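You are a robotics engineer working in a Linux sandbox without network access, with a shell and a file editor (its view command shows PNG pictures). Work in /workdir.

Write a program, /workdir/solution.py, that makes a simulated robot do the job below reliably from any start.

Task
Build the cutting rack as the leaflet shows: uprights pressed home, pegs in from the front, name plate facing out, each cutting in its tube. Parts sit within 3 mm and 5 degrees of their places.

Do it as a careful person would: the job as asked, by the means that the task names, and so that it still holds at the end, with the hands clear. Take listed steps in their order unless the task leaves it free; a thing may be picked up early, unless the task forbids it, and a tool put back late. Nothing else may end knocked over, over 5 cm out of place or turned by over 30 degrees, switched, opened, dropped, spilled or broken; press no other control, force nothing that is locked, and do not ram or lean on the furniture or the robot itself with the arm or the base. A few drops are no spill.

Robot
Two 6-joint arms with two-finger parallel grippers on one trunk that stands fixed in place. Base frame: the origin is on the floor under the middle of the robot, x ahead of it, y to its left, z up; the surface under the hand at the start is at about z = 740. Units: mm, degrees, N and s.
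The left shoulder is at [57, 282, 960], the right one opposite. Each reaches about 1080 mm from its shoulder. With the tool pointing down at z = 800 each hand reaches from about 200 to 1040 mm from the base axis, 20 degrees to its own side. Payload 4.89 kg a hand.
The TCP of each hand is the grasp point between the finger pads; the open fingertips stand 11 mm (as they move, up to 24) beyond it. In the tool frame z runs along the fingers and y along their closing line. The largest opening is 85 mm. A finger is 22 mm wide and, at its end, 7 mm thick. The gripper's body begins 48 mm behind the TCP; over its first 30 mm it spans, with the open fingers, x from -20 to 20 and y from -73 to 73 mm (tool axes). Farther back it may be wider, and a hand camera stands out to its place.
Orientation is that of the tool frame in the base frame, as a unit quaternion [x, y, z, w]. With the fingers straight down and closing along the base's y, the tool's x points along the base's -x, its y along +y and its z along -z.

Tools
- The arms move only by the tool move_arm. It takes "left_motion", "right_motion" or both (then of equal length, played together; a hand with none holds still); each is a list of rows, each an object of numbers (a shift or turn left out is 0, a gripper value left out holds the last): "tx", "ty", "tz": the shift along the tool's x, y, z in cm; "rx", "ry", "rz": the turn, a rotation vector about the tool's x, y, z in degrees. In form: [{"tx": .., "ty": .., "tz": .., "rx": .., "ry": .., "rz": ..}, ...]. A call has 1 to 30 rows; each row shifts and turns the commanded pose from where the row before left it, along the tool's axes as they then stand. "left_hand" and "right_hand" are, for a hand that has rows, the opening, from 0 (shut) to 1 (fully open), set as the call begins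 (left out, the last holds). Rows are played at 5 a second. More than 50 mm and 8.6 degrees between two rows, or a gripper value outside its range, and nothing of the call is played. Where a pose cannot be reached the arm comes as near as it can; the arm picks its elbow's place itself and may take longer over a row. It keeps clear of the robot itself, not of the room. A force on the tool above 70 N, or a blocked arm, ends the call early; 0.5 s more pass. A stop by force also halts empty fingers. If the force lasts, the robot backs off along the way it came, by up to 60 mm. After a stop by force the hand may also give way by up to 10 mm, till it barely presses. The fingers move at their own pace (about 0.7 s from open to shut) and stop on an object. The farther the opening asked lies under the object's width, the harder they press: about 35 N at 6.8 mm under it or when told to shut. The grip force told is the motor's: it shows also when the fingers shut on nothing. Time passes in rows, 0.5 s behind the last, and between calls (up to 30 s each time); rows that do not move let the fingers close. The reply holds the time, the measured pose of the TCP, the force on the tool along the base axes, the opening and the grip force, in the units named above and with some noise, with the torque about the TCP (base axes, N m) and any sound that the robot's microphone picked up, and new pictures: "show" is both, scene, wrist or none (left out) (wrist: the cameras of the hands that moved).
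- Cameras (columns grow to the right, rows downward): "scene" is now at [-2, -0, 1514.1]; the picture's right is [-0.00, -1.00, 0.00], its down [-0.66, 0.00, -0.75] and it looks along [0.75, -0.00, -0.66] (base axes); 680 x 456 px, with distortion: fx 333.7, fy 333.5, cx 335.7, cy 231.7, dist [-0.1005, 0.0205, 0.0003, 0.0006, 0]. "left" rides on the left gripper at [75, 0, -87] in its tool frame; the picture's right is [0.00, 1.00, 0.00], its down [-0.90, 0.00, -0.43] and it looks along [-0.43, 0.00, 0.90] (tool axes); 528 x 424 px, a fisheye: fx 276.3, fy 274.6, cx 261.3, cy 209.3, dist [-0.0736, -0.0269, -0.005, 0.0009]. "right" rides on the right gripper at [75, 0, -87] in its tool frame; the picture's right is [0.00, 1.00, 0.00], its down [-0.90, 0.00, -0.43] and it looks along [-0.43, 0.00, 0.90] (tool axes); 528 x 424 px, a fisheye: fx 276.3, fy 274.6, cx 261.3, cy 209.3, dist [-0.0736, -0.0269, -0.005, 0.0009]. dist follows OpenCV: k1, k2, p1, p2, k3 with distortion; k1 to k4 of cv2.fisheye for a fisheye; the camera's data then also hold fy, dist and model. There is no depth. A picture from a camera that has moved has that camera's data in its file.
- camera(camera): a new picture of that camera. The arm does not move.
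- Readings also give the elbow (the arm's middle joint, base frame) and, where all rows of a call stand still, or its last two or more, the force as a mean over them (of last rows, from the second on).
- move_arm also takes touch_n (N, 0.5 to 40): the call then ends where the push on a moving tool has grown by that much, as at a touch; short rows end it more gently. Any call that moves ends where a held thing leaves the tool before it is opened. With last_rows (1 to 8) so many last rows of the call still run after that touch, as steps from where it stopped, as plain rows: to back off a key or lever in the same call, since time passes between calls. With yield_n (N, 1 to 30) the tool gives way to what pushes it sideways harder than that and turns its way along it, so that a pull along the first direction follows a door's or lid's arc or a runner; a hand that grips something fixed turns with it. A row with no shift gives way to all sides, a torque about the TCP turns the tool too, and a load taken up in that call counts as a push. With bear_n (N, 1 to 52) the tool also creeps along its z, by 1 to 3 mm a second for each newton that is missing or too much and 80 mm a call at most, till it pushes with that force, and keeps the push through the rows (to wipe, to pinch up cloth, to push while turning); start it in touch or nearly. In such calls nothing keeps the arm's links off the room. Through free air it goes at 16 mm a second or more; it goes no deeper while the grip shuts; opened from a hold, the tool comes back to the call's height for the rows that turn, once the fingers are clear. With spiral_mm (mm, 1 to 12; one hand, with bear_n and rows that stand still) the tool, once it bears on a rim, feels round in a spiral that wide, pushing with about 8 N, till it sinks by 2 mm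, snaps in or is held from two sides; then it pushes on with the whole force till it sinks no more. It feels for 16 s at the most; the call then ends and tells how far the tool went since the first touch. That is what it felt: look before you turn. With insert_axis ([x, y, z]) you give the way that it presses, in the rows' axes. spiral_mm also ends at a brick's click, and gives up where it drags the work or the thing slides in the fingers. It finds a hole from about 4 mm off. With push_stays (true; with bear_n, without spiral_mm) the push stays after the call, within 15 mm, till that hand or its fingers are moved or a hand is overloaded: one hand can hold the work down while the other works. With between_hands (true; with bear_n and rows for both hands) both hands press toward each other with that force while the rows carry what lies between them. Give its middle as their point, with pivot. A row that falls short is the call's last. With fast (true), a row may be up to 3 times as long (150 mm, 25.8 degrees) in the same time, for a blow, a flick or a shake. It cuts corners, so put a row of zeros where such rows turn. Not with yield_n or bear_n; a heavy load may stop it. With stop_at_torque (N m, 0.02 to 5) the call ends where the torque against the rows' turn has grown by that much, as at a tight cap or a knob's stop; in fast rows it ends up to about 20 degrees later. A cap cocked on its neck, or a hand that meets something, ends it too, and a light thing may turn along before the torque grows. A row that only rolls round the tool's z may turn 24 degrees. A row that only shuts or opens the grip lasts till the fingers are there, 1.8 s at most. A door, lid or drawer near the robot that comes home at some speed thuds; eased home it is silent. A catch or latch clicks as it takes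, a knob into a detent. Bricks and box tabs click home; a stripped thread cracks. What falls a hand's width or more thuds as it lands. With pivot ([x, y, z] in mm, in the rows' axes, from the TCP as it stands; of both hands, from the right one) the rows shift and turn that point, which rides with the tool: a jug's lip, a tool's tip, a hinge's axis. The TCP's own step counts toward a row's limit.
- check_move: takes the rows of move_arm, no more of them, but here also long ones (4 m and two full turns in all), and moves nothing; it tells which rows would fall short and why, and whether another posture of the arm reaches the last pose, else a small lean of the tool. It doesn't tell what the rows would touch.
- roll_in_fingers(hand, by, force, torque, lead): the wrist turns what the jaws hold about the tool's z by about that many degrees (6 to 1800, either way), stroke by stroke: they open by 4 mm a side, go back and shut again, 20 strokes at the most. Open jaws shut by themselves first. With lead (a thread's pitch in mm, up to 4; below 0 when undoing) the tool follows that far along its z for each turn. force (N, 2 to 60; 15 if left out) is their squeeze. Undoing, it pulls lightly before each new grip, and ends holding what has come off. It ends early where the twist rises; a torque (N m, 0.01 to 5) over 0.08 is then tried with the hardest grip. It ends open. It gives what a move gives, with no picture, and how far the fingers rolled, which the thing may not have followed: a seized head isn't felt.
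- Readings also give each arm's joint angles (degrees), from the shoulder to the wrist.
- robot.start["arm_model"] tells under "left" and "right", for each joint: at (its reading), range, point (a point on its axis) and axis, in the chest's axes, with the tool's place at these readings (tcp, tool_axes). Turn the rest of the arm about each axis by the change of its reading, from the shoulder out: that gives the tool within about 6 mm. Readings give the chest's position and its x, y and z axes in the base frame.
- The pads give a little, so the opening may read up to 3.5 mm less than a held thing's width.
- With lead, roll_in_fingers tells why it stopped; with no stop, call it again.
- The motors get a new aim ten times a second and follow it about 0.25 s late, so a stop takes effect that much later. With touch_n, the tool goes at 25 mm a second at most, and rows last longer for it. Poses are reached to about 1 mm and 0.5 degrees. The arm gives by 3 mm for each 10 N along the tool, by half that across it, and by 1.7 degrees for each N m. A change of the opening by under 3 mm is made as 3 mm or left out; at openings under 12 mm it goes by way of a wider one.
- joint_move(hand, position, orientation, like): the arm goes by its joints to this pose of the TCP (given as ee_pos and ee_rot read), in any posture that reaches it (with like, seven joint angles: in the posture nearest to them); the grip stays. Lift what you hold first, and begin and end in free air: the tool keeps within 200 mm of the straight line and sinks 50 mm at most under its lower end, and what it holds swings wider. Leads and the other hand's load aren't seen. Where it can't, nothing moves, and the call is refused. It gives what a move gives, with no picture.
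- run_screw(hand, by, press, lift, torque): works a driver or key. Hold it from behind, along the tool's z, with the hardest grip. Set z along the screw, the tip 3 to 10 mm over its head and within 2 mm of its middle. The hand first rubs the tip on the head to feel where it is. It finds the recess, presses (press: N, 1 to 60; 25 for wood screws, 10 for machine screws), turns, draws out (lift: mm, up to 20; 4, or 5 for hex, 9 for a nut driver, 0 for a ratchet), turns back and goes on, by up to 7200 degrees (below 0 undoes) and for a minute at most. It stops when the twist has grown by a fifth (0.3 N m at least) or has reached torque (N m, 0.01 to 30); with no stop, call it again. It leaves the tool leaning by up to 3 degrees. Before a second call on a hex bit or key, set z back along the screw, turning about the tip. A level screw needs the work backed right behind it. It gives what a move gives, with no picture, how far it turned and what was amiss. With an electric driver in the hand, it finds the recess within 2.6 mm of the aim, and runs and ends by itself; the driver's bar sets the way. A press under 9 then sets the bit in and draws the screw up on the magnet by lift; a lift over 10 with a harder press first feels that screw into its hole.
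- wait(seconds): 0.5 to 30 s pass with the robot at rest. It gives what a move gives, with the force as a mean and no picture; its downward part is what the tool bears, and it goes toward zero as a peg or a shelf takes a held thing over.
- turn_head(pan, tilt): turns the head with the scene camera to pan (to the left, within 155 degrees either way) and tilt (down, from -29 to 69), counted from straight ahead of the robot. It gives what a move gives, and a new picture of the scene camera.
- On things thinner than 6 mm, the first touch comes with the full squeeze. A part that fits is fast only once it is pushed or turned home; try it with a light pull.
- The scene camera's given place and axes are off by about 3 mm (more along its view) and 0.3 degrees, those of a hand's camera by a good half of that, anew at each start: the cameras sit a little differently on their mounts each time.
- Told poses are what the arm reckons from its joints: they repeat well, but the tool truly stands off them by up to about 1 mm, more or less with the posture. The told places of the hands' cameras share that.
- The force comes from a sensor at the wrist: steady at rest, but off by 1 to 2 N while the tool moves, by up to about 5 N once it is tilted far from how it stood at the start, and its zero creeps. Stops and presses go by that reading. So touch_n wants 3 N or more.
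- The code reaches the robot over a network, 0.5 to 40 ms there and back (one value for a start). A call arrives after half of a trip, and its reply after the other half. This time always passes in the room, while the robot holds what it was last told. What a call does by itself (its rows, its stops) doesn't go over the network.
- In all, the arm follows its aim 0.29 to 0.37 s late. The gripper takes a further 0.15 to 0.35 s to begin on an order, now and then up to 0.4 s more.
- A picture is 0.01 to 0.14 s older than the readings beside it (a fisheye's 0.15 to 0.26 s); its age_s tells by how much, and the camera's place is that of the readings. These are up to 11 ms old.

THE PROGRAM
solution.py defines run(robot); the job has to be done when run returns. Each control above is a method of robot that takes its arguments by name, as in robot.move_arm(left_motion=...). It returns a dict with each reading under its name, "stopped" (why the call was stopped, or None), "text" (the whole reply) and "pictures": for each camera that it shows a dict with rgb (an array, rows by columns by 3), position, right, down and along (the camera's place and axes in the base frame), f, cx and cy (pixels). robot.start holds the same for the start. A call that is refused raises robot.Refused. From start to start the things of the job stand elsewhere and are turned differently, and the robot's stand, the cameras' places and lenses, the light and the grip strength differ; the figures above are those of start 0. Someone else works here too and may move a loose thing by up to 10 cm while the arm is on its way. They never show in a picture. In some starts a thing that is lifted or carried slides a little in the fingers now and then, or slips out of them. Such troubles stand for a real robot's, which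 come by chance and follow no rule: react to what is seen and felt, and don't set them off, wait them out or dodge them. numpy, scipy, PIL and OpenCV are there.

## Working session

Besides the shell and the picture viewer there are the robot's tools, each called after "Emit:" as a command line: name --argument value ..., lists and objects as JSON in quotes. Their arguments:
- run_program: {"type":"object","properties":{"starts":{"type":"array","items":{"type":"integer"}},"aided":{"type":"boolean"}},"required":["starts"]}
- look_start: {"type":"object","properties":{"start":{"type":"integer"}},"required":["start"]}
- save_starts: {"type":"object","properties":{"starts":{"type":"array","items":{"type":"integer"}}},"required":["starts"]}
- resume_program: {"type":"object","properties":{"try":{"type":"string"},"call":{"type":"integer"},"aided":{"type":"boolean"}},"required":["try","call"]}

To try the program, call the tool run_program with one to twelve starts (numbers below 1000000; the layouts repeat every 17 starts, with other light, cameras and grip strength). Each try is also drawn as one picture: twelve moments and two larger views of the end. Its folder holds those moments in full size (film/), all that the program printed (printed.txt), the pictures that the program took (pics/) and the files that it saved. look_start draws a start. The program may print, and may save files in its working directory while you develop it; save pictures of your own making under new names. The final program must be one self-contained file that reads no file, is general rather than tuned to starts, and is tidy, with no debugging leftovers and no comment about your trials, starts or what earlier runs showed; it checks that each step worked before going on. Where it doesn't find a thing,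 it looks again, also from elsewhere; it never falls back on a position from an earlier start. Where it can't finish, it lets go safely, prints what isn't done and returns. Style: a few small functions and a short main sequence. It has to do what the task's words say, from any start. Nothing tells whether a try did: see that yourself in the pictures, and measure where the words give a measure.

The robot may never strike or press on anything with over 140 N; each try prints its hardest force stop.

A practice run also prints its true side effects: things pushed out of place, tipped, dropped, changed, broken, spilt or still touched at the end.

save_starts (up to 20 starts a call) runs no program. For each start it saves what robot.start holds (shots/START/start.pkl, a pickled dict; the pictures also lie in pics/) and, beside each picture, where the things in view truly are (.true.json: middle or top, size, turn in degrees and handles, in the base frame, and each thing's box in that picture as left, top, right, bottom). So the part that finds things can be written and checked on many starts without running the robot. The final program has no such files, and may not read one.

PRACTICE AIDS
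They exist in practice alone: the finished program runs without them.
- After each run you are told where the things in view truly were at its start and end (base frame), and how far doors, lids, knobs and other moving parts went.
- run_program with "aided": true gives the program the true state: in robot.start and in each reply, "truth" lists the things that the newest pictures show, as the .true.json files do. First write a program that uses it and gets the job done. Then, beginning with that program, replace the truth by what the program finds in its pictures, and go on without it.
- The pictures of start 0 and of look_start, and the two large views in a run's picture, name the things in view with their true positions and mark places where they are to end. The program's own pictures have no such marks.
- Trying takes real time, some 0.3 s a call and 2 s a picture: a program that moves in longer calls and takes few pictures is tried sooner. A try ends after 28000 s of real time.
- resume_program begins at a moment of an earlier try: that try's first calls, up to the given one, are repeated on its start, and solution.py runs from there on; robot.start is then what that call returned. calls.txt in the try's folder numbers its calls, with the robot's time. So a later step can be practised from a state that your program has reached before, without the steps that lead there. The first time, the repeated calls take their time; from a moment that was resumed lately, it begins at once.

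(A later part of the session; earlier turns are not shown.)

```bash
cd /workdir && ls -la . src dev && cat mk.sh && wc -l src/*.py && cat src/a_geo.py src/b_shapes.py src/b_shapes2.py src/b_shapes3.py
```

```text
.:
total 48
drwxr-xr-x  9 agent agent 4096 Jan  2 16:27 .
drwxr-xr-x 22 root  root  4096 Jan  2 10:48 ..
drwxr-xr-x  2 agent agent 4096 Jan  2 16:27 dev
-rwxr-xr-x  1 agent agent  282 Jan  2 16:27 mk.sh
drwxr-xr-x  2 agent agent 4096 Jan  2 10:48 pics
drwxr-xr-x 16 agent agent 4096 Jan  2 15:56 runs
drwxr-xr-x 19 agent agent 4096 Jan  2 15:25 shots
-rw-r--r--  1 agent agent 5346 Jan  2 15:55 solution.py
drwxr-xr-x  2 agent agent 4096 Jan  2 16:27 src
drwxr-xr-x  3 agent agent 4096 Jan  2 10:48 start0
drwxr-xr-x  2 agent agent 4096 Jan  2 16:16 tmp

dev:
total 92
drwxr-xr-x 2 agent agent 4096 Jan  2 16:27 .
drwxr-xr-x 9 agent agent 4096 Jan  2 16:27 ..
-rw-r--r-- 1 agent agent 3550 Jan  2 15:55 base.py
-rw-r--r-- 1 agent agent 1367 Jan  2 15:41 c1.py
-rw-r--r-- 1 agent agent 3316 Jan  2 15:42 c2.py
-rw-r--r-- 1 agent agent  670 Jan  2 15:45 c3.py
-rw-r--r-- 1 agent agent 1907 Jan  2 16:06 col.py
-rw-r--r-- 1 agent agent  874 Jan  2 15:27 e1.py
-rw-r--r-- 1 agent agent 2235 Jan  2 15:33 e2.py
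-rw-r--r-- 1 agent agent 2383 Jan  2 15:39 e3.py
-rw-r--r-- 1 agent agent  967 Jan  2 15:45 e4.py
-rw-r--r-- 1 agent agent 1796 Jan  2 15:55 e5.py
-rw-r--r-- 1 agent agent 5321 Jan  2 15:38 fit.py
-rw-r--r-- 1 agent agent 2390 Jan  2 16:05 lib.py
-rw-r--r-- 1 agent agent  798 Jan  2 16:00 m1.py
-rw-r--r-- 1 agent agent 1878 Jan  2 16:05 m2.py
-rw-r--r-- 1 agent agent 3109 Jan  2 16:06 m3.py
-rw-r--r-- 1 agent agent 1566 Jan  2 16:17 t1.py
-rw-r--r-- 1 agent agent 1044 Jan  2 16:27 t2.py
-rw-r--r-- 1 agent agent 1620 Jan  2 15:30 view.py
-rw-r--r-- 1 agent agent 5090 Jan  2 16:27 wrap.py

src:
total 68
drwxr-xr-x 2 agent agent  4096 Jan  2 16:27 .
drwxr-xr-x 9 agent agent  4096 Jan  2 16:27 ..
-rw-r--r-- 1 agent agent  3475 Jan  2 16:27 a_geo.py
-rw-r--r-- 1 agent agent  2534 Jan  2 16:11 b_shapes.py
-rw-r--r-- 1 agent agent   926 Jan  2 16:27 b_shapes2.py
-rw-r--r-- 1 agent agent  5102 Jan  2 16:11 b_shapes3.py
-rw-r--r-- 1 agent agent 10179 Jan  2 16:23 c_view.py
-rw-r--r-- 1 agent agent  2562 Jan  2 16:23 d_bench.py
-rw-r--r-- 1 agent agent  4683 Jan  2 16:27 e_arm.py
-rw-r--r-- 1 agent agent  3403 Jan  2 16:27 f_job.py
-rw-r--r-- 1 agent agent  9227 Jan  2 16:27 g_job.py
#!/bin/bash
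# usage: mk.sh [STOP] [RESUME]   |  mk.sh final
cd /workdir
if [ "$1" = final ]; then cat src/*.py > solution.py; else
{ cat src/*.py; echo; echo "STOP=${1:-99}; RESUME='${2}'"; cat dev/wrap.py; } > solution.py; fi
python3 -m py_compile solution.py && wc -l solution.py
  107 src/a_geo.py
   59 src/b_shapes.py
   20 src/b_shapes2.py
  121 src/b_shapes3.py
  202 src/c_view.py
   58 src/d_bench.py
   93 src/e_arm.py
   77 src/f_job.py
  202 src/g_job.py
  939 total
"""Builds the cutting rack of the leaflet.

Every thing on the table is a small model: boxes for clearance and sight lines, edges for
measuring. Colour finds a thing, its edges fix its pose. Each part is measured before it is
gripped, in the fingers, and again in its place. Units are mm, degrees and N; poses are 4x4.
"""
from dataclasses import dataclass
from functools import cached_property, lru_cache
from itertools import islice, product

import cv2
import numpy as np
from numpy.linalg import inv, norm
from scipy.ndimage import gaussian_filter1d, maximum_filter
from scipy.spatial.transform import Rotation

TABLE = 740.0
BENCH = np.array([(540, -650), (1120, 650)])
PLAN, PLAN_STEP = BENCH + [(-90, -120), (90, 120)], 2.5
X, Y, Z = np.eye(3)
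CUBE = np.array(list(product((-1, 1), repeat=3)))
NO_BOXES = np.zeros((0, 4, 4))


class Trouble(Exception):
    """A step went otherwise than planned."""


# ---------------------------------------------------------------- geometry

def pose(position=(0, 0, 0), rotvec=(0, 0, 0)):
    result = np.eye(4)
    result[:3, :3] = Rotation.from_rotvec(rotvec, degrees=True).as_matrix()
    result[:3, 3] = position
    return result


def at(x=0, y=0, z=0, yaw=0):
    return pose((x, y, z), (0, 0, yaw))


DOWN = pose(rotvec=(0, 180, 0))


def apply(frame, points):
    return points @ frame[:3, :3].T + frame[:3, 3]


def unit(vectors):
    return vectors / (norm(vectors, axis=-1, keepdims=True) + 1e-9)


def rotvec(frame):
    return Rotation.from_matrix(frame[:3, :3]).as_rotvec(degrees=True)


def yaw_of(frame):
    return np.degrees(np.arctan2(frame[1, 0], frame[0, 0]))


def distance(a, b):
    return norm(a[:3, 3] - b[:3, 3])


def angle(a, b):
    return norm(rotvec(inv(a) @ b))


def box(x, y, z):
    """The matrix that maps the cube -1..1 to a box; each side is a range or a half width."""
    spans = np.array([(-s, s) if np.isscalar(s) else s for s in (x, y, z)], float)
    return at(*spans.mean(1)) @ np.diag([*abs(spans[:, 1] - spans[:, 0]) / 2, 1])


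def grown(boxes, margin):
    half = norm(boxes[:, :3, :3], axis=1, keepdims=True)
    result = boxes.copy()
    result[:, :3, :3] *= np.maximum(half + margin, 0.2) / half
    return result


def gaps(some, others):
    """The gap between each of some boxes and each of the others, or less; below 0 they overlap."""
    a, b = np.broadcast_arrays(some[:, None, :3], others[None, :, :3])
    result = (abs(a[..., 3] - b[..., 3]) - abs(a[..., :3]).sum(-1) - abs(b[..., :3]).sum(-1)).max(-1)
    near = result < 10
    a, b = a[near], b[near]
    edges_a, edges_b = (unit(m[..., :3].swapaxes(1, 2)) for m in (a, b))
    across = np.cross(edges_a[:, :, None], edges_b[:, None]).reshape(-1, 9, 3)
    axes = np.concatenate([edges_a, edges_b, unit(across + 1e-6)], axis=1)
    apart = abs(axes @ (a[..., 3:] - b[..., 3:]))[..., 0]
    result[near] = (apart - abs(axes @ a[..., :3]).sum(-1) - abs(axes @ b[..., :3]).sum(-1)).max(-1)
    return result


def hidden(eye, points, boxes):
    """Tells for each point whether one of the boxes lies between it and the eye."""
    result = np.zeros(points.shape[:-1], bool)
    for to_cube in inv(boxes):
        start = apply(to_cube, eye)
        way = apply(to_cube, points) - start + 1e-12
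        low, high = (-1 - start) / way, (1 - start) / way
        enter, leave = np.minimum(low, high).max(-1), np.maximum(low, high).min(-1)
        result |= (enter < leave) & (enter < 1) & (leave > 0)
    return result


# ---------------------------------------------------------------- shapes
# An edge is a row of samples, each a point, the edge's direction and its two faces' normals.

SQUARE = np.array([(1, -1), (1, 1), (-1, 1), (-1, -1)])
ROUND = np.array([(np.cos(a), np.sin(a)) for a in np.radians(np.arange(0, 360, 15))])


def edge(start, end, normal_a, normal_b):
    length = norm(end - start)
    count = int(np.clip(length / 3, 1, 6 + length / 12))
    return [(start + (end - start) * (i + 1) / (count + 1), unit(end - start), normal_a, normal_b)
            for i in range(count)]


def shell(outline, *levels):
    """The edges of a solid that has the outline at each level (z, half size in x, half size in y)."""
    levels = [(levels[0][0], 0, 0), *levels, (levels[-1][0], 0, 0)]
    rings = np.array([[(a * u, b * v, z) for u, v in outline] for z, a, b in levels], float)
    ahead = np.roll(rings, -1, axis=1)
    faces = unit(np.cross(ahead[1:] - rings[:-1], rings[1:] - ahead[:-1]))
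    samples = []
    for i, k in product(range(1, len(levels) - 1), range(len(outline))):
        samples += edge(rings[i, k], ahead[i, k], faces[i - 1, k], faces[i, k])
        if i < len(levels) - 2 and levels[i + 1][0] - levels[i][0] > 4:
            samples += edge(rings[i, k], rings[i + 1, k], faces[i, k - 1], faces[i, k])
    return np.array(samples)


def hole(outline, a, b, x=0, y=0, z=0):
    """The rim of a hole in an upward face."""
    ring = np.array([(x + a * u, y + b * v, z) for u, v in outline], float)
    return np.array([sample for p, q in zip(ring, np.roll(ring, -1, axis=0))
                     for sample in edge(p, q, Z, np.zeros(3))])


def moved(frame, edges):
    result = edges @ frame[:3, :3].T
    result[:, 0] += frame[:3, 3]
    return result


def slab(a, b, low, high, x=0):
    return moved(at(x), shell(SQUARE, (low, a, b), (high, a, b)))


def grips(width, centres, yaws, depths, pitches, leans=(0,)):
    """Ways to hold a part, each (cost, width, tool pose in the part's frame).

    The pads meet the part at a centre (x, y, z, cost), that deep from their tips. Pitch turns
    the tool about its closing line; lean tilts that line.
    """
    ways = []
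    for (*centre, cost), yaw, depth, pitch, lean in product(centres, yaws, depths, pitches, leans):
        tool = at(*centre, yaw) @ DOWN @ pose(rotvec=(lean, 0, 0)) @ pose(rotvec=(0, pitch, 0))
        cost += (lean / 5) ** 2 + (max(depths) - depth) / 3
        ways.append((cost, width, tool @ at(z=depth - fingertip(width))))
    return ways


def fingertip(opening):
    """How far the fingertips stand beyond the TCP."""
    return np.sqrt(57 ** 2 - (opening / 2 - 5.7) ** 2) - 32.5


@lru_cache
def hand_boxes(opening):
    """The gripper in its tool frame: fingers and links, then palm, body, lamp and camera."""
    gap, tip = opening / 2, fingertip(opening)
    finger = [box(11, (gap, gap + 7.5), (tip - 38, tip)),
              box(8, (gap + 7, gap + 13.5), (tip - 38, tip - 4)),
              box(19.5, (gap, gap + 14), (tip - 56, tip - 33)),
              box(14, (gap + 13, gap + 31), (tip - 52, tip - 36)),
              box(19.5, (gap / 2, gap / 2 + 50), (-60, tip - 52)),
              box(15, (0, 58 + gap / 3), (-95, tip - 64))]
    body = [box(20, 42, (-100, -48)), box(38, 38, (-290, -78)),
            box((-58, -30), 20, (-122, -81)), box((60, 101), 22, (-118, -82))]
    return np.array([*finger, *(at(yaw=180) @ part for part in finger), *body])


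# ---------------------------------------------------------------- the kit
# A thing's frame has z up, x from the rack's front to its back and y along the rack.
# Colours are log(red / green), log(blue / green) and log(green), less those of the table.

@dataclass(eq=False)
class Kind:
    name: str
    boxes: list
    edges: list
    colour: tuple = None
    grain: float = 11       # the step of the search for it
    yaws: float = 45        # how far from square it may stand
    grips: list = ()
    squeeze: float = 8      # how far under its width the fingers are told to close


DARK_WOOD, LIGHT_WOOD, GREEN_PAINT = (0.42, -0.28, -0.55), (0.31, -0.36, 0.1), (-0.23, -0.34, -0.15)
LEAVES = {"pothos": (0.02, -0.95), "inch plant": (0.46, 0.23), "coleus": (1.05, -0.16)}
PLANT_ORDER = ["pothos", "inch plant", "coleus"] * 2
TUBE_YS, UPRIGHT_YS = (130, 78, 26, -26, -78, -130), (175, -175)
ALONG_X, ALONG_Y = (90, -90), (0, 180)
PITCHES = range(-50, 51, 10)


def rail(name, window, colour):
    edges = [slab(26, 200, 0, 8), *(hole(ROUND, 13.1, 13.1, 0, y, 8) for y in TUBE_YS),
             *(hole(SQUARE, window, 13.5, 0, y, 8) for y in UPRIGHT_YS)]
    centres = [(0, y, 4, (y / 55) ** 2) for y in (0, 26, -26, 52, -52, 78, -78, 125, -125, 150, -150, 175, -175)]
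    return Kind(name, [box(26, 200, (0, 8))], edges, colour,
                grips=grips(52, centres, ALONG_X, (8, 6), (0, 10, -10, 20, -20), range(-12, 13, 3)))


BASE = Kind("base", [box(40, 200, (0, 24)), box((-39, -26), 47, (24, 32))],
            [slab(40, 200, 0, 24), *(hole(ROUND, 13.1, 13.1, 5, y, 24) for y in TUBE_YS),
             *(hole(SQUARE, 8.35, 13.35, 5, y, 24) for y in UPRIGHT_YS)], DARK_WOOD)
DARK_RAIL, GREEN_RAIL = rail("dark rail", 16.5, DARK_WOOD), rail("green rail", 8.5, GREEN_PAINT)
REST = Kind("rest", [box(32, (94, 106), (0, 12)), box(32, (-106, -94), (0, 12))], [])
HOLDER = Kind("tube holder", [box((-125, 125), 33, (0, 30))], [slab(125, 33, 0, 30)], LIGHT_WOOD)
BLOCK = Kind("cutting block", [box(90, 35, (0, 75))], [slab(90, 35, 0, 75)], LIGHT_WOOD, yaws=90)
STAND = Kind("plate stand", [box(20, 50, (0, 12)), box(6.5, 47, (12, 20))], [slab(20, 50, 0, 12)],
             LIGHT_WOOD, grain=6, yaws=90)
UPRIGHT = Kind(
    "upright",
    [box(8, 13, (-16, 0)), box(24, 13, (0, 24.7)), box(16, 13, (24.7, 70)), box(8, 13, (70, 104))],
    [shell(SQUARE, (-16, 6, 11), (-14, 8, 13), (0, 8, 13)), slab(24, 13, 0, 24.7),
     shell(SQUARE, (24.7, 16, 13), (66.6, 16, 13), (70, 14, 11)),
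     shell(SQUARE, (70, 8, 13), (100, 8, 13), (104, 5.6, 10.6)),
     *(moved(pose((0, 0, 84), (0, side, 0)), hole(SQUARE, 6.6, 6.5, z=8)) for side in (90, -90))],
    LIGHT_WOOD, grain=6,
    grips=grips(26, [(0, 0, 85, 0)], ALONG_Y, (18,), PITCHES))
PEG = Kind(
    "peg", [box((-18, 0), 10, (0, 18)), box((0, 30), 6, (0, 12))],
    [slab(9, 10, 0, 18, x=-9), moved(pose((0, 0, 6), (0, 90, 0)), shell(SQUARE, (0, 6, 6), (26.5, 6, 6), (30, 4, 4)))],
    DARK_WOOD, grain=4, yaws=180,
    grips=grips(20, [(-13.5, 0, 10, 0)], ALONG_Y, (8, 6, 4), PITCHES)
    + grips(48, [(6, 0, 6, 2)], ALONG_X, (4.5,), (0,)))
PLATE = Kind("name plate", [box(1.5, 40, (0, 30))], [slab(1.5, 40, 0, 30)],
             grips=grips(80, [(x, 0, 22, abs(x) / 4) for x in (0, -4)], ALONG_Y, (8, 6), PITCHES))
TUBE = Kind("tube", [box(12.5, 12.5, (0, 120))], [hole(ROUND, r, r, z=120.3) for r in (12.4, 10.8)],
            grips=grips(25, [(0, 0, 108, 0)], range(0, 360, 30), (13, 10, 7), range(-30, 31, 10)))
CUTTING = Kind(
    "cutting", [box(3, 3, (-66, -12)), box(9.5, 9.5, (-12, 0)), box(14, 14, (0, 12)), box(5, 18.5, (12, 61))],
    [shell(ROUND, (0, 13.9, 13.9), (11, 13.9, 13.9))], squeeze=3.5,
    grips=grips(28, [(0, 0, 6, 0)], (60, 75, 90, 105, 120, -60, -75, -90, -105, -120), (4.5, 2.5, 0.5),
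                range(-25, 26, 5), range(-8, 9, 4)))


@dataclass(eq=False)
class Seat:
    """A place on the table (no owner), on a thing or in a hand, and the straight way out of it."""
    owner: object
    place: np.ndarray
    way: tuple = (0, 0, 30)

    @property
    def frame(self):
        return np.eye(4) if self.owner is None else self.owner.pose

    @property
    def pose(self):
        return self.frame @ self.place

    @property
    def exit(self):
        return pose(self.frame[:3, :3] @ self.way)


@dataclass(eq=False)
class Thing:
    kind: Kind
    seat: Seat
    plant: str = None

    @property
    def pose(self):
        return self.seat.pose

    @pose.setter
    def pose(self, value):
        self.seat = Seat(self.seat.owner, inv(self.seat.frame) @ value, self.seat.way)

    @property
    def boxes(self):
        return self.pose @ np.array(self.kind.boxes)

    @property
    def edges(self):
        return moved(self.pose, np.concatenate(self.kind.edges))

    @property
    def root(self):
        return self.seat.owner.root if isinstance(self.seat.owner, Thing) else self


CONTENTS = {
    HOLDER: [(UPRIGHT, at(85, 0, 30), 30), *((TUBE, at(x, 0, 8), 35) for x in (-100, -45, 10))],
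    BLOCK: [(CUTTING, at(x, 0, 75), 74) for x in (-60, 0, 60)],
    STAND: [(PLATE, at(z=12), 20)],
}
```

```bash
cd /workdir && cat src/c_view.py src/d_bench.py src/e_arm.py
```

```text
# ---------------------------------------------------------------- seeing

class View:
    """A picture with its camera's pose, and the boxes of the hands that stand in it."""

    def __init__(self, picture, mount, hands):
        self.lens, self.hands = picture, hands
        self.rgb = picture["rgb"].astype(np.float32)
        axes = np.column_stack([picture[name] for name in ("right", "down", "along")])
        self.pose = pose(picture["position"], rotvec(axes)) @ mount

    @property
    def eye(self):
        return self.pose[:3, 3]

    def project(self, points, mount=np.eye(4)):
        x, y, z = np.moveaxis(apply(inv(self.pose @ mount), points), -1, 0)
        k = self.lens["dist"]
        if self.lens["model"] == "fisheye":
            radius = np.hypot(x, y) + 1e-9
            off = np.minimum(np.arctan2(radius, z), 1.2)
            scale = off * np.polyval([*k[::-1], 1], off ** 2) / radius
            u, v = x * scale, y * scale
        else:
            x, y = x / z, y / z
            r2 = x * x + y * y
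            scale = np.polyval([k[4], k[1], k[0], 1], r2)
            u = x * scale + 2 * k[2] * x * y + k[3] * (r2 + 2 * x * x)
            v = y * scale + 2 * k[3] * x * y + k[2] * (r2 + 2 * y * y)
        return np.stack([self.lens["cx"] + self.lens["f"] * u, self.lens["cy"] + self.lens["fy"] * v], -1)

    def shows(self, points, boxes):
        """Tells which points lie in the picture, hidden neither by the boxes nor by a hand."""
        pixels = self.project(points)
        inside = ((pixels > 4) & (pixels < np.array(self.rgb.shape[1::-1]) - 5)).all(-1)
        ahead = unit(points - self.eye) @ self.pose[:3, 2] > 0.55
        return inside & ahead & ~hidden(self.eye, points, np.concatenate([boxes, self.hands]))

    def sample(self, pixels):
        return cv2.remap(self.rgb, pixels.astype(np.float32), None, cv2.INTER_CUBIC,
                         borderMode=cv2.BORDER_REPLICATE)

    @cached_property
    def plan(self):
        """The picture's colours laid out on the table's plane, less the table's; NaN where unseen."""
        points = table_grid(PLAN, PLAN_STEP)
        red, green, blue = np.moveaxis(np.log(self.sample(self.project(points)).clip(0) + 8), -1, 0)
        colours = np.dstack([red - green, blue - green, green])
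        colours[~self.shows(points, NO_BOXES)] = np.nan
        inner = ((points[..., :2] > BENCH[0]) & (points[..., :2] < BENCH[1])).all(-1)
        blueness = np.where(inner, colours[..., 1] - colours[..., 0], np.nan)
        return colours - np.median(colours[blueness >= np.nanpercentile(blueness, 66)], axis=0)

    def cells(self, points):
        """The row and column in the plan where points show."""
        sight = points - self.eye
        ground = self.eye[:2] + sight[..., :2] * (TABLE - self.eye[2]) / sight[..., 2:]
        return np.rint((ground - PLAN[0]) / PLAN_STEP).astype(np.int32)

    def likeness(self, colour, boxes):
        """How much the plan looks like that colour, from 0 to 1; NaN where the boxes cover it."""
        hue, off = np.array(colour[:2]), self.plan - colour
        share = self.plan[..., :2] @ hue / (hue @ hue)
        aside = off[..., :2] @ unit(hue[::-1] * (1, -1))
        image = np.clip(1.5 * share - 0.2, 0, 1) * np.exp(-(aside / 0.25) ** 2 - (off[..., 2] / 1.1) ** 2)
        for part in boxes:
            cv2.fillConvexPoly(image, cv2.convexHull(self.cells(apply(part, CUBE))[:, ::-1].copy()), np.nan)
        return image


def table_grid(area, step):
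    return np.dstack(np.broadcast_arrays(*np.ix_(*(np.arange(*span, step) for span in area.T)), TABLE))


def pick_out(image, cells):
    return image[tuple(np.moveaxis(cells.clip(0, np.array(image.shape) - 1), -1, 0))]


def sightings(kind, rest, views, boxes, area):
    """Poses on the table where the colour steps as it would at the kind's outline, best first."""
    edges = moved(rest, np.concatenate(kind.edges))
    edges = edges[norm(edges[:, 2] + edges[:, 3], axis=1) > 1.1]
    middle = edges[:, 0].mean(0)
    edges[:, 0] -= middle
    endwise = abs(edges[:, 2, 0] + edges[:, 3, 0]) > abs(edges[:, 2, 1] + edges[:, 3, 1])
    edges = np.concatenate([half[np.linspace(0, len(half) - 1, 24).astype(int)]
                            for half in (edges[endwise], edges[~endwise])])
    spots = table_grid(area, kind.grain).reshape(-1, 3) + middle * Z
    step = np.degrees(1.4 * kind.grain / norm(edges[:, 0, :2], axis=1).max())
    yaws = np.arange(-kind.yaws, kind.yaws, step)
    total, count = np.zeros((2, len(yaws), len(spots)))
    for view in views:
        image = view.likeness(kind.colour, boxes)
        near = pick_out(maximum_filter(image > 0.5, kind.grain), view.cells(spots))
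        for i, yaw in enumerate(yaws):
            points, _, face_a, face_b = moved(at(yaw=yaw), edges).swapaxes(0, 1)
            outward = (face_a + face_b) * (0.4 * kind.grain + 0.5)
            inner, outer = (pick_out(image, view.cells(spots[near, None] + points + k * outward)) for k in (-1, 1))
            a, b = ((view.eye - spots[near]) @ face.T - (points * face).sum(1) for face in (face_a, face_b))
            rise = np.where(a * b < 0, inner - outer, np.nan)
            total[i, near] += np.nansum(rise, axis=1)
            count[i, near] += np.isfinite(rise).sum(1)
    scores = total / (count + 15)
    while scores.max() > 0.2:
        i, j = np.unravel_index(np.argmax(scores), scores.shape)
        yield scores[i, j], at(*spots[j], yaws[i]) @ at(*-middle) @ rest
        scores[np.ix_(abs(yaws - yaws[i]) < 2.5 * step, norm(spots - spots[j], axis=1) < 2.5 * kind.grain)] = 0


def visible_edges(view, edges, boxes):
    """The samples of the edges that a view shows; of a round face only the outline counts."""
    sight = unit(view.eye - edges[:, 0])
    facing = np.einsum("nij,nj->ni", edges[:, 2:], sight)
    smooth = (edges[:, 2] * edges[:, 3]).sum(1) > 0.9
    keep = np.where(smooth, facing.prod(1) < 0, facing.max(1) > 0.15)
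    keep &= abs((sight * edges[:, 1]).sum(1)) < 0.98
    return edges[keep][view.shows(edges[keep, 0], boxes)]


def contrast_across(view, pixels, along, across, offsets, blur):
    """How clearly an edge runs at each offset across each sample, from 0 to 1."""
    lines = pixels[:, None] + offsets[:, None] * across[:, None]
    profile = np.mean([view.sample(lines + k * along[:, None]) for k in (-1.5, -0.5, 0.5, 1.5)], 0)
    step = offsets[1] - offsets[0]
    slope = norm(gaussian_filter1d(profile, blur / step, axis=1, order=1), axis=2) / step
    return slope / (slope + 4 + 0.02 * profile.mean(2))


def probe(shown, trace, x, reach):
    """Looks across the edges up to `reach` pixels to either side of where parameters x put them.

    Gives the offsets, the contrast there, and how each sample moves with each parameter.
    """
    offsets = np.linspace(-reach - 1.5, reach + 1.5, 61)
    contrast, motion = [], []
    for view, edges in shown:
        pixels = trace(x, view, edges[:, 0])
        along = unit(trace(x, view, edges[:, 0] + 0.1 * edges[:, 1]) - pixels)
        across = along[:, ::-1] * (-1, 1)
        contrast.append(contrast_across(view, pixels, along, across, offsets, max(0.6, reach / 20)))
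        motion.append(np.transpose([((trace(x + d, view, edges[:, 0]) - pixels) * across).sum(1) * 100
                                    for d in np.eye(len(x)) / 100]))
    return offsets, np.concatenate(contrast), np.concatenate(motion)


def best_jump(offsets, contrast, motion, scale):
    """Of many steps of about that scale, the one that lays most samples on edges."""
    steps = np.random.default_rng(0).normal(size=(3000, motion.shape[1])) * scale
    steps[0] = 0
    index = np.rint((steps @ motion.T - offsets[0]) / (offsets[1] - offsets[0]))
    index = np.clip(index, 0, len(offsets) - 1).astype(int)
    score = maximum_filter(contrast, (1, 3))[np.arange(len(contrast)), index].mean(1)
    return steps[np.argmax(score - 0.002 * (steps ** 2).sum(1))]


def nearest_edges(offsets, contrast, reach):
    """For each sample the offset of the edge that it belongs to, and that edge's contrast."""
    before, here, after = contrast[:, :-2], contrast[:, 1:-1], contrast[:, 2:]
    peaks = here * (here >= before) * (here > after)
    best = np.argmax(peaks * np.exp(-(offsets[1:-1] / reach) ** 2), axis=1)
    a, b, c, strength = (v[np.arange(len(best)), best] for v in (before, here, after, peaks))
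    fine = np.clip((a - c) / (2 * (a - 2 * b + c) - 1e-9), -1, 1)
    return offsets[1:-1][best] + fine * (offsets[1] - offsets[0]), strength


def align(edges, views, boxes, frame, spread):
    """Fits edges (base frame) to the views.

    `spread` says how far they may shift and turn about the axes of `frame`, and with six more
    values how far the camera may on its mount. Gives the edges' motion, the mount's, and the
    share of the visible samples that then lie on an edge.
    """
    free = np.flatnonzero(spread)

    def motions(x):
        full = np.zeros(12)
        full[free] = x * np.asarray(spread)[free]
        return frame @ pose(full[:3], full[3:6]) @ inv(frame), pose(full[6:9], full[9:])

    def trace(x, view, points):
        motion, mount = motions(x)
        return view.project(apply(motion, points), mount)

    shown = [(view, visible_edges(view, edges, boxes)) for view in views]
    shown = [(view, seen) for view, seen in shown if len(seen) >= 12]
    x = np.zeros(len(free))
    if not shown:
        return *motions(x), 0.0
    sway = np.percentile(norm(probe(shown, trace, x, 1)[2], axis=1), 80)
    for scale in (1, 0.5, 0.25, 0.12):
        if sway * scale > 1:
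            x += best_jump(*probe(shown, trace, x, 3 * sway * scale), scale)
    for reach in (2.5, 1.8, 1.5):
        offsets, contrast, motion = probe(shown, trace, x, reach)
        miss, strength = nearest_edges(offsets, contrast, reach)
        for _ in range(5):
            weight = strength ** 2 / (1 + (miss / (reach / 3.5)) ** 2) ** 2
            step = np.linalg.solve(motion.T * weight @ motion + np.eye(len(x)), motion.T @ (weight * miss) - x)
            x, miss = x + step, miss - motion @ step
    return *motions(x), np.mean((abs(miss) < 0.8) & (strength > 0.3))


# ---------------------------------------------------------------- what stands where

TABLE_BOX = box((400, 1300), 900, (TABLE - 40, TABLE))
IN_SEAT = (0.7, 0.7, 0.5, 1, 1, 1)
GOOD_FIT = 0.5


def on_table(kind, reach):
    """The spread of a thing that stands on the table and may be about `reach` off."""
    radius = max(norm(part[:2, :3].sum(1)) for part in kind.boxes)
    return reach, reach, 0, 0, 0, np.degrees(reach / radius)


class Bench:
    """The things on the table, as last measured."""

    def __init__(self):
        self.things = []

    def all(self, kind):
        return [thing for thing in self.things if thing.kind is kind]

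    def family(self, thing):
        return [thing] + [t for child in self.things if child.seat.owner is thing for t in self.family(child)]

    def boxes(self, without=()):
        return np.concatenate([NO_BOXES, *(t.boxes for t in self.things if t not in without)])

    def add(self, kind, place):
        thing = Thing(kind, Seat(None, place))
        self.things += [thing, *(Thing(part, Seat(thing, seat, (0, 0, rise)))
                                 for part, seat, rise in CONTENTS.get(kind, ()))]
        return thing

    def fit(self, thing, views, spread, frame=None):
        """Moves a thing, with what it carries, onto its edges in the views; tells how well they fit."""
        edges = np.concatenate([t.edges for t in self.family(thing)])
        frame = at(*thing.pose[:3, 3]) if frame is None else frame
        motion, _, support = align(edges, views, grown(self.boxes(), -1.5), frame, spread)
        if support > GOOD_FIT:
            thing.pose = motion @ thing.pose
        return support

    def search(self, thing, views, area=BENCH):
        """Looks for a thing anywhere in an area of the table; tells whether it is found."""
        kind, before, others = thing.kind, thing.seat, self.boxes(without=self.family(thing))
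        rest = at(z=12 if kind in (DARK_RAIL, GREEN_RAIL) else 0)
        close = [view for view in views if len(view.hands)] or views
        best = 0, before
        for score, place in islice(sightings(kind, rest, views, others, area), 4):
            thing.seat = Seat(None, place)
            support = min(self.fit(thing, close, on_table(kind, reach)) for reach in (0.5 * kind.grain, 1))
            if support > GOOD_FIT and gaps(thing.boxes, np.array([TABLE_BOX, *others])).min() > -4:
                best = max(best, (support + 0.5 * score, thing.seat), key=lambda entry: entry[0])
        thing.seat = best[1]
        return best[1] is not before


# ---------------------------------------------------------------- the arms

WRIST_BEHIND_TCP, WRIST_LINK, WRIST_ASIDE, ARM_LENGTH, ROLL_LIMIT = 242, 100, 134, 808, 168


def tool_at(x, y, z, lean_x=0, lean_y=0, yaw=0):
    return pose((x, y, z), (lean_x, lean_y, 0)) @ at(yaw=yaw) @ DOWN


class Arm:
    """One arm: where it is, what it can reach, and its moves."""

    def __init__(self, robot, side):
        self.robot, self.side, self.sign = robot, side, 1 if side == "left" else -1
        start = robot.start
        self.shoulder = start["chest position"] + start["arm_model"][side]["point"][0] @ np.array(start["chest axes"])
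        self.mount = np.eye(4)
        self.read(start)
        self.aim = self.pose

    def read(self, reply):
        turn = Rotation.from_quat(reply[self.side + "_ee_rot"]).as_rotvec(degrees=True)
        self.pose = pose(reply[self.side + "_ee_pos"], turn)
        self.opening = reply[self.side + "_opening"]

    def posture(self, tools):
        """For tool poses: the forearm's end from the shoulder, the wrist's link and side, its roll."""
        along = tools[..., :3, 2]
        wrist = tools[..., :3, 3] - WRIST_BEHIND_TCP * along - self.shoulder
        heading = np.arctan2(wrist[..., 1], wrist[..., 0])
        heading += self.sign * np.arcsin(WRIST_ASIDE / norm(wrist[..., :2], axis=-1).clip(WRIST_ASIDE))
        left = np.stack([-np.sin(heading), np.cos(heading), 0 * heading], -1)
        link = unit(np.cross(along, left))
        roll = np.degrees(np.arctan2(*(-(link * tools[..., :3, axis]).sum(-1) for axis in (1, 0))))
        return wrist + self.sign * WRIST_ASIDE * left - WRIST_LINK * link, link, left, roll

    def spare(self, tools):
        """How much reach is left at tool poses; below 0 they are out of reach."""
        forearm, _, _, roll = self.posture(tools)
        return np.where(abs(roll) < ROLL_LIMIT, ARM_LENGTH - norm(forearm, axis=-1), -100)

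    def within_reach(self, tool):
        """The pose, drawn in toward the shoulder as far as need be."""
        forearm = self.posture(tool)[0]
        excess = norm(forearm[:2]) - np.sqrt(ARM_LENGTH ** 2 - forearm[2] ** 2)
        return pose(-max(0, excess) * unit(forearm * (1, 1, 0))) @ tool

    def boxes(self, tool, opening):
        """The hand, the wrist and the forearm's end at a tool pose."""
        forearm, link, left, _ = self.posture(tool)
        wrist, lower = pose(self.shoulder + forearm), pose(self.shoulder + forearm)
        wrist[:3, :3] = np.column_stack([link, -self.sign * left, np.cross(link, left)])
        lower[:3, :3] = np.column_stack([unit(-forearm), left, np.cross(unit(forearm), left)])
        return np.array([*tool @ hand_boxes(opening), wrist @ box(55, (0, 190), 55), lower @ box((-55, 300), 55, 55)])

    def line(self, start, end, step):
        """Poses from start to end, about a step apart, that don't wind the wrist past its stop."""
        ends = []
        for tool in (start, end):
            lean = unit(np.cross(-Z, tool[:3, 2])) * np.degrees(np.arccos(np.clip(-tool[2, 2], -1, 1)))
            yaw = yaw_of(pose(rotvec=-lean) @ tool @ DOWN)
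            ends.append([*tool[:3, 3], *lean[:2], yaw + 360 * round((self.posture(tool)[3] - yaw) / 360)])
        change = np.subtract(*ends)
        count = int(max(norm(change[:3]) / step, norm(change[3:]) / min(7, step / 2))) + 1
        return [tool_at(*values) for values in np.linspace(*ends, count + 1)[1:]]

    def follow(self, path, **options):
        """Moves through the poses; gives the reason if the move ends early."""
        for first in range(0, len(path), 30):
            poses = [self.aim, *path[first:first + 30]]
            steps = [inv(a) @ b for a, b in zip(poses, poses[1:])]
            rows = [dict(zip(("tx", "ty", "tz", "rx", "ry", "rz"), map(float, (*s[:3, 3] / 10, *rotvec(s)))))
                    for s in steps]
            reply = self.robot.move_arm(**{self.side + "_motion": rows}, **options)
            self.read(reply)
            if reply["stopped"] or distance(self.pose, poses[-1]) > 15:
                self.aim = self.pose
                return reply["stopped"] or "fell short"
            self.aim = poses[-1]
        return None

    def slide(self, goal, step=4, **options):
        return self.follow(self.line(self.aim, goal, step), **options)

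    def grip(self, opening):
        self.follow([self.aim], **{self.side + "_hand": float(np.clip(opening / 85, 0, 1))})

    def look(self):
        self.read(self.robot.wait(seconds=0.5))
        picture = self.robot.camera(camera=self.side)["pictures"][self.side]
        return View(picture, self.mount, self.pose @ hand_boxes(self.opening)[:-1])
```

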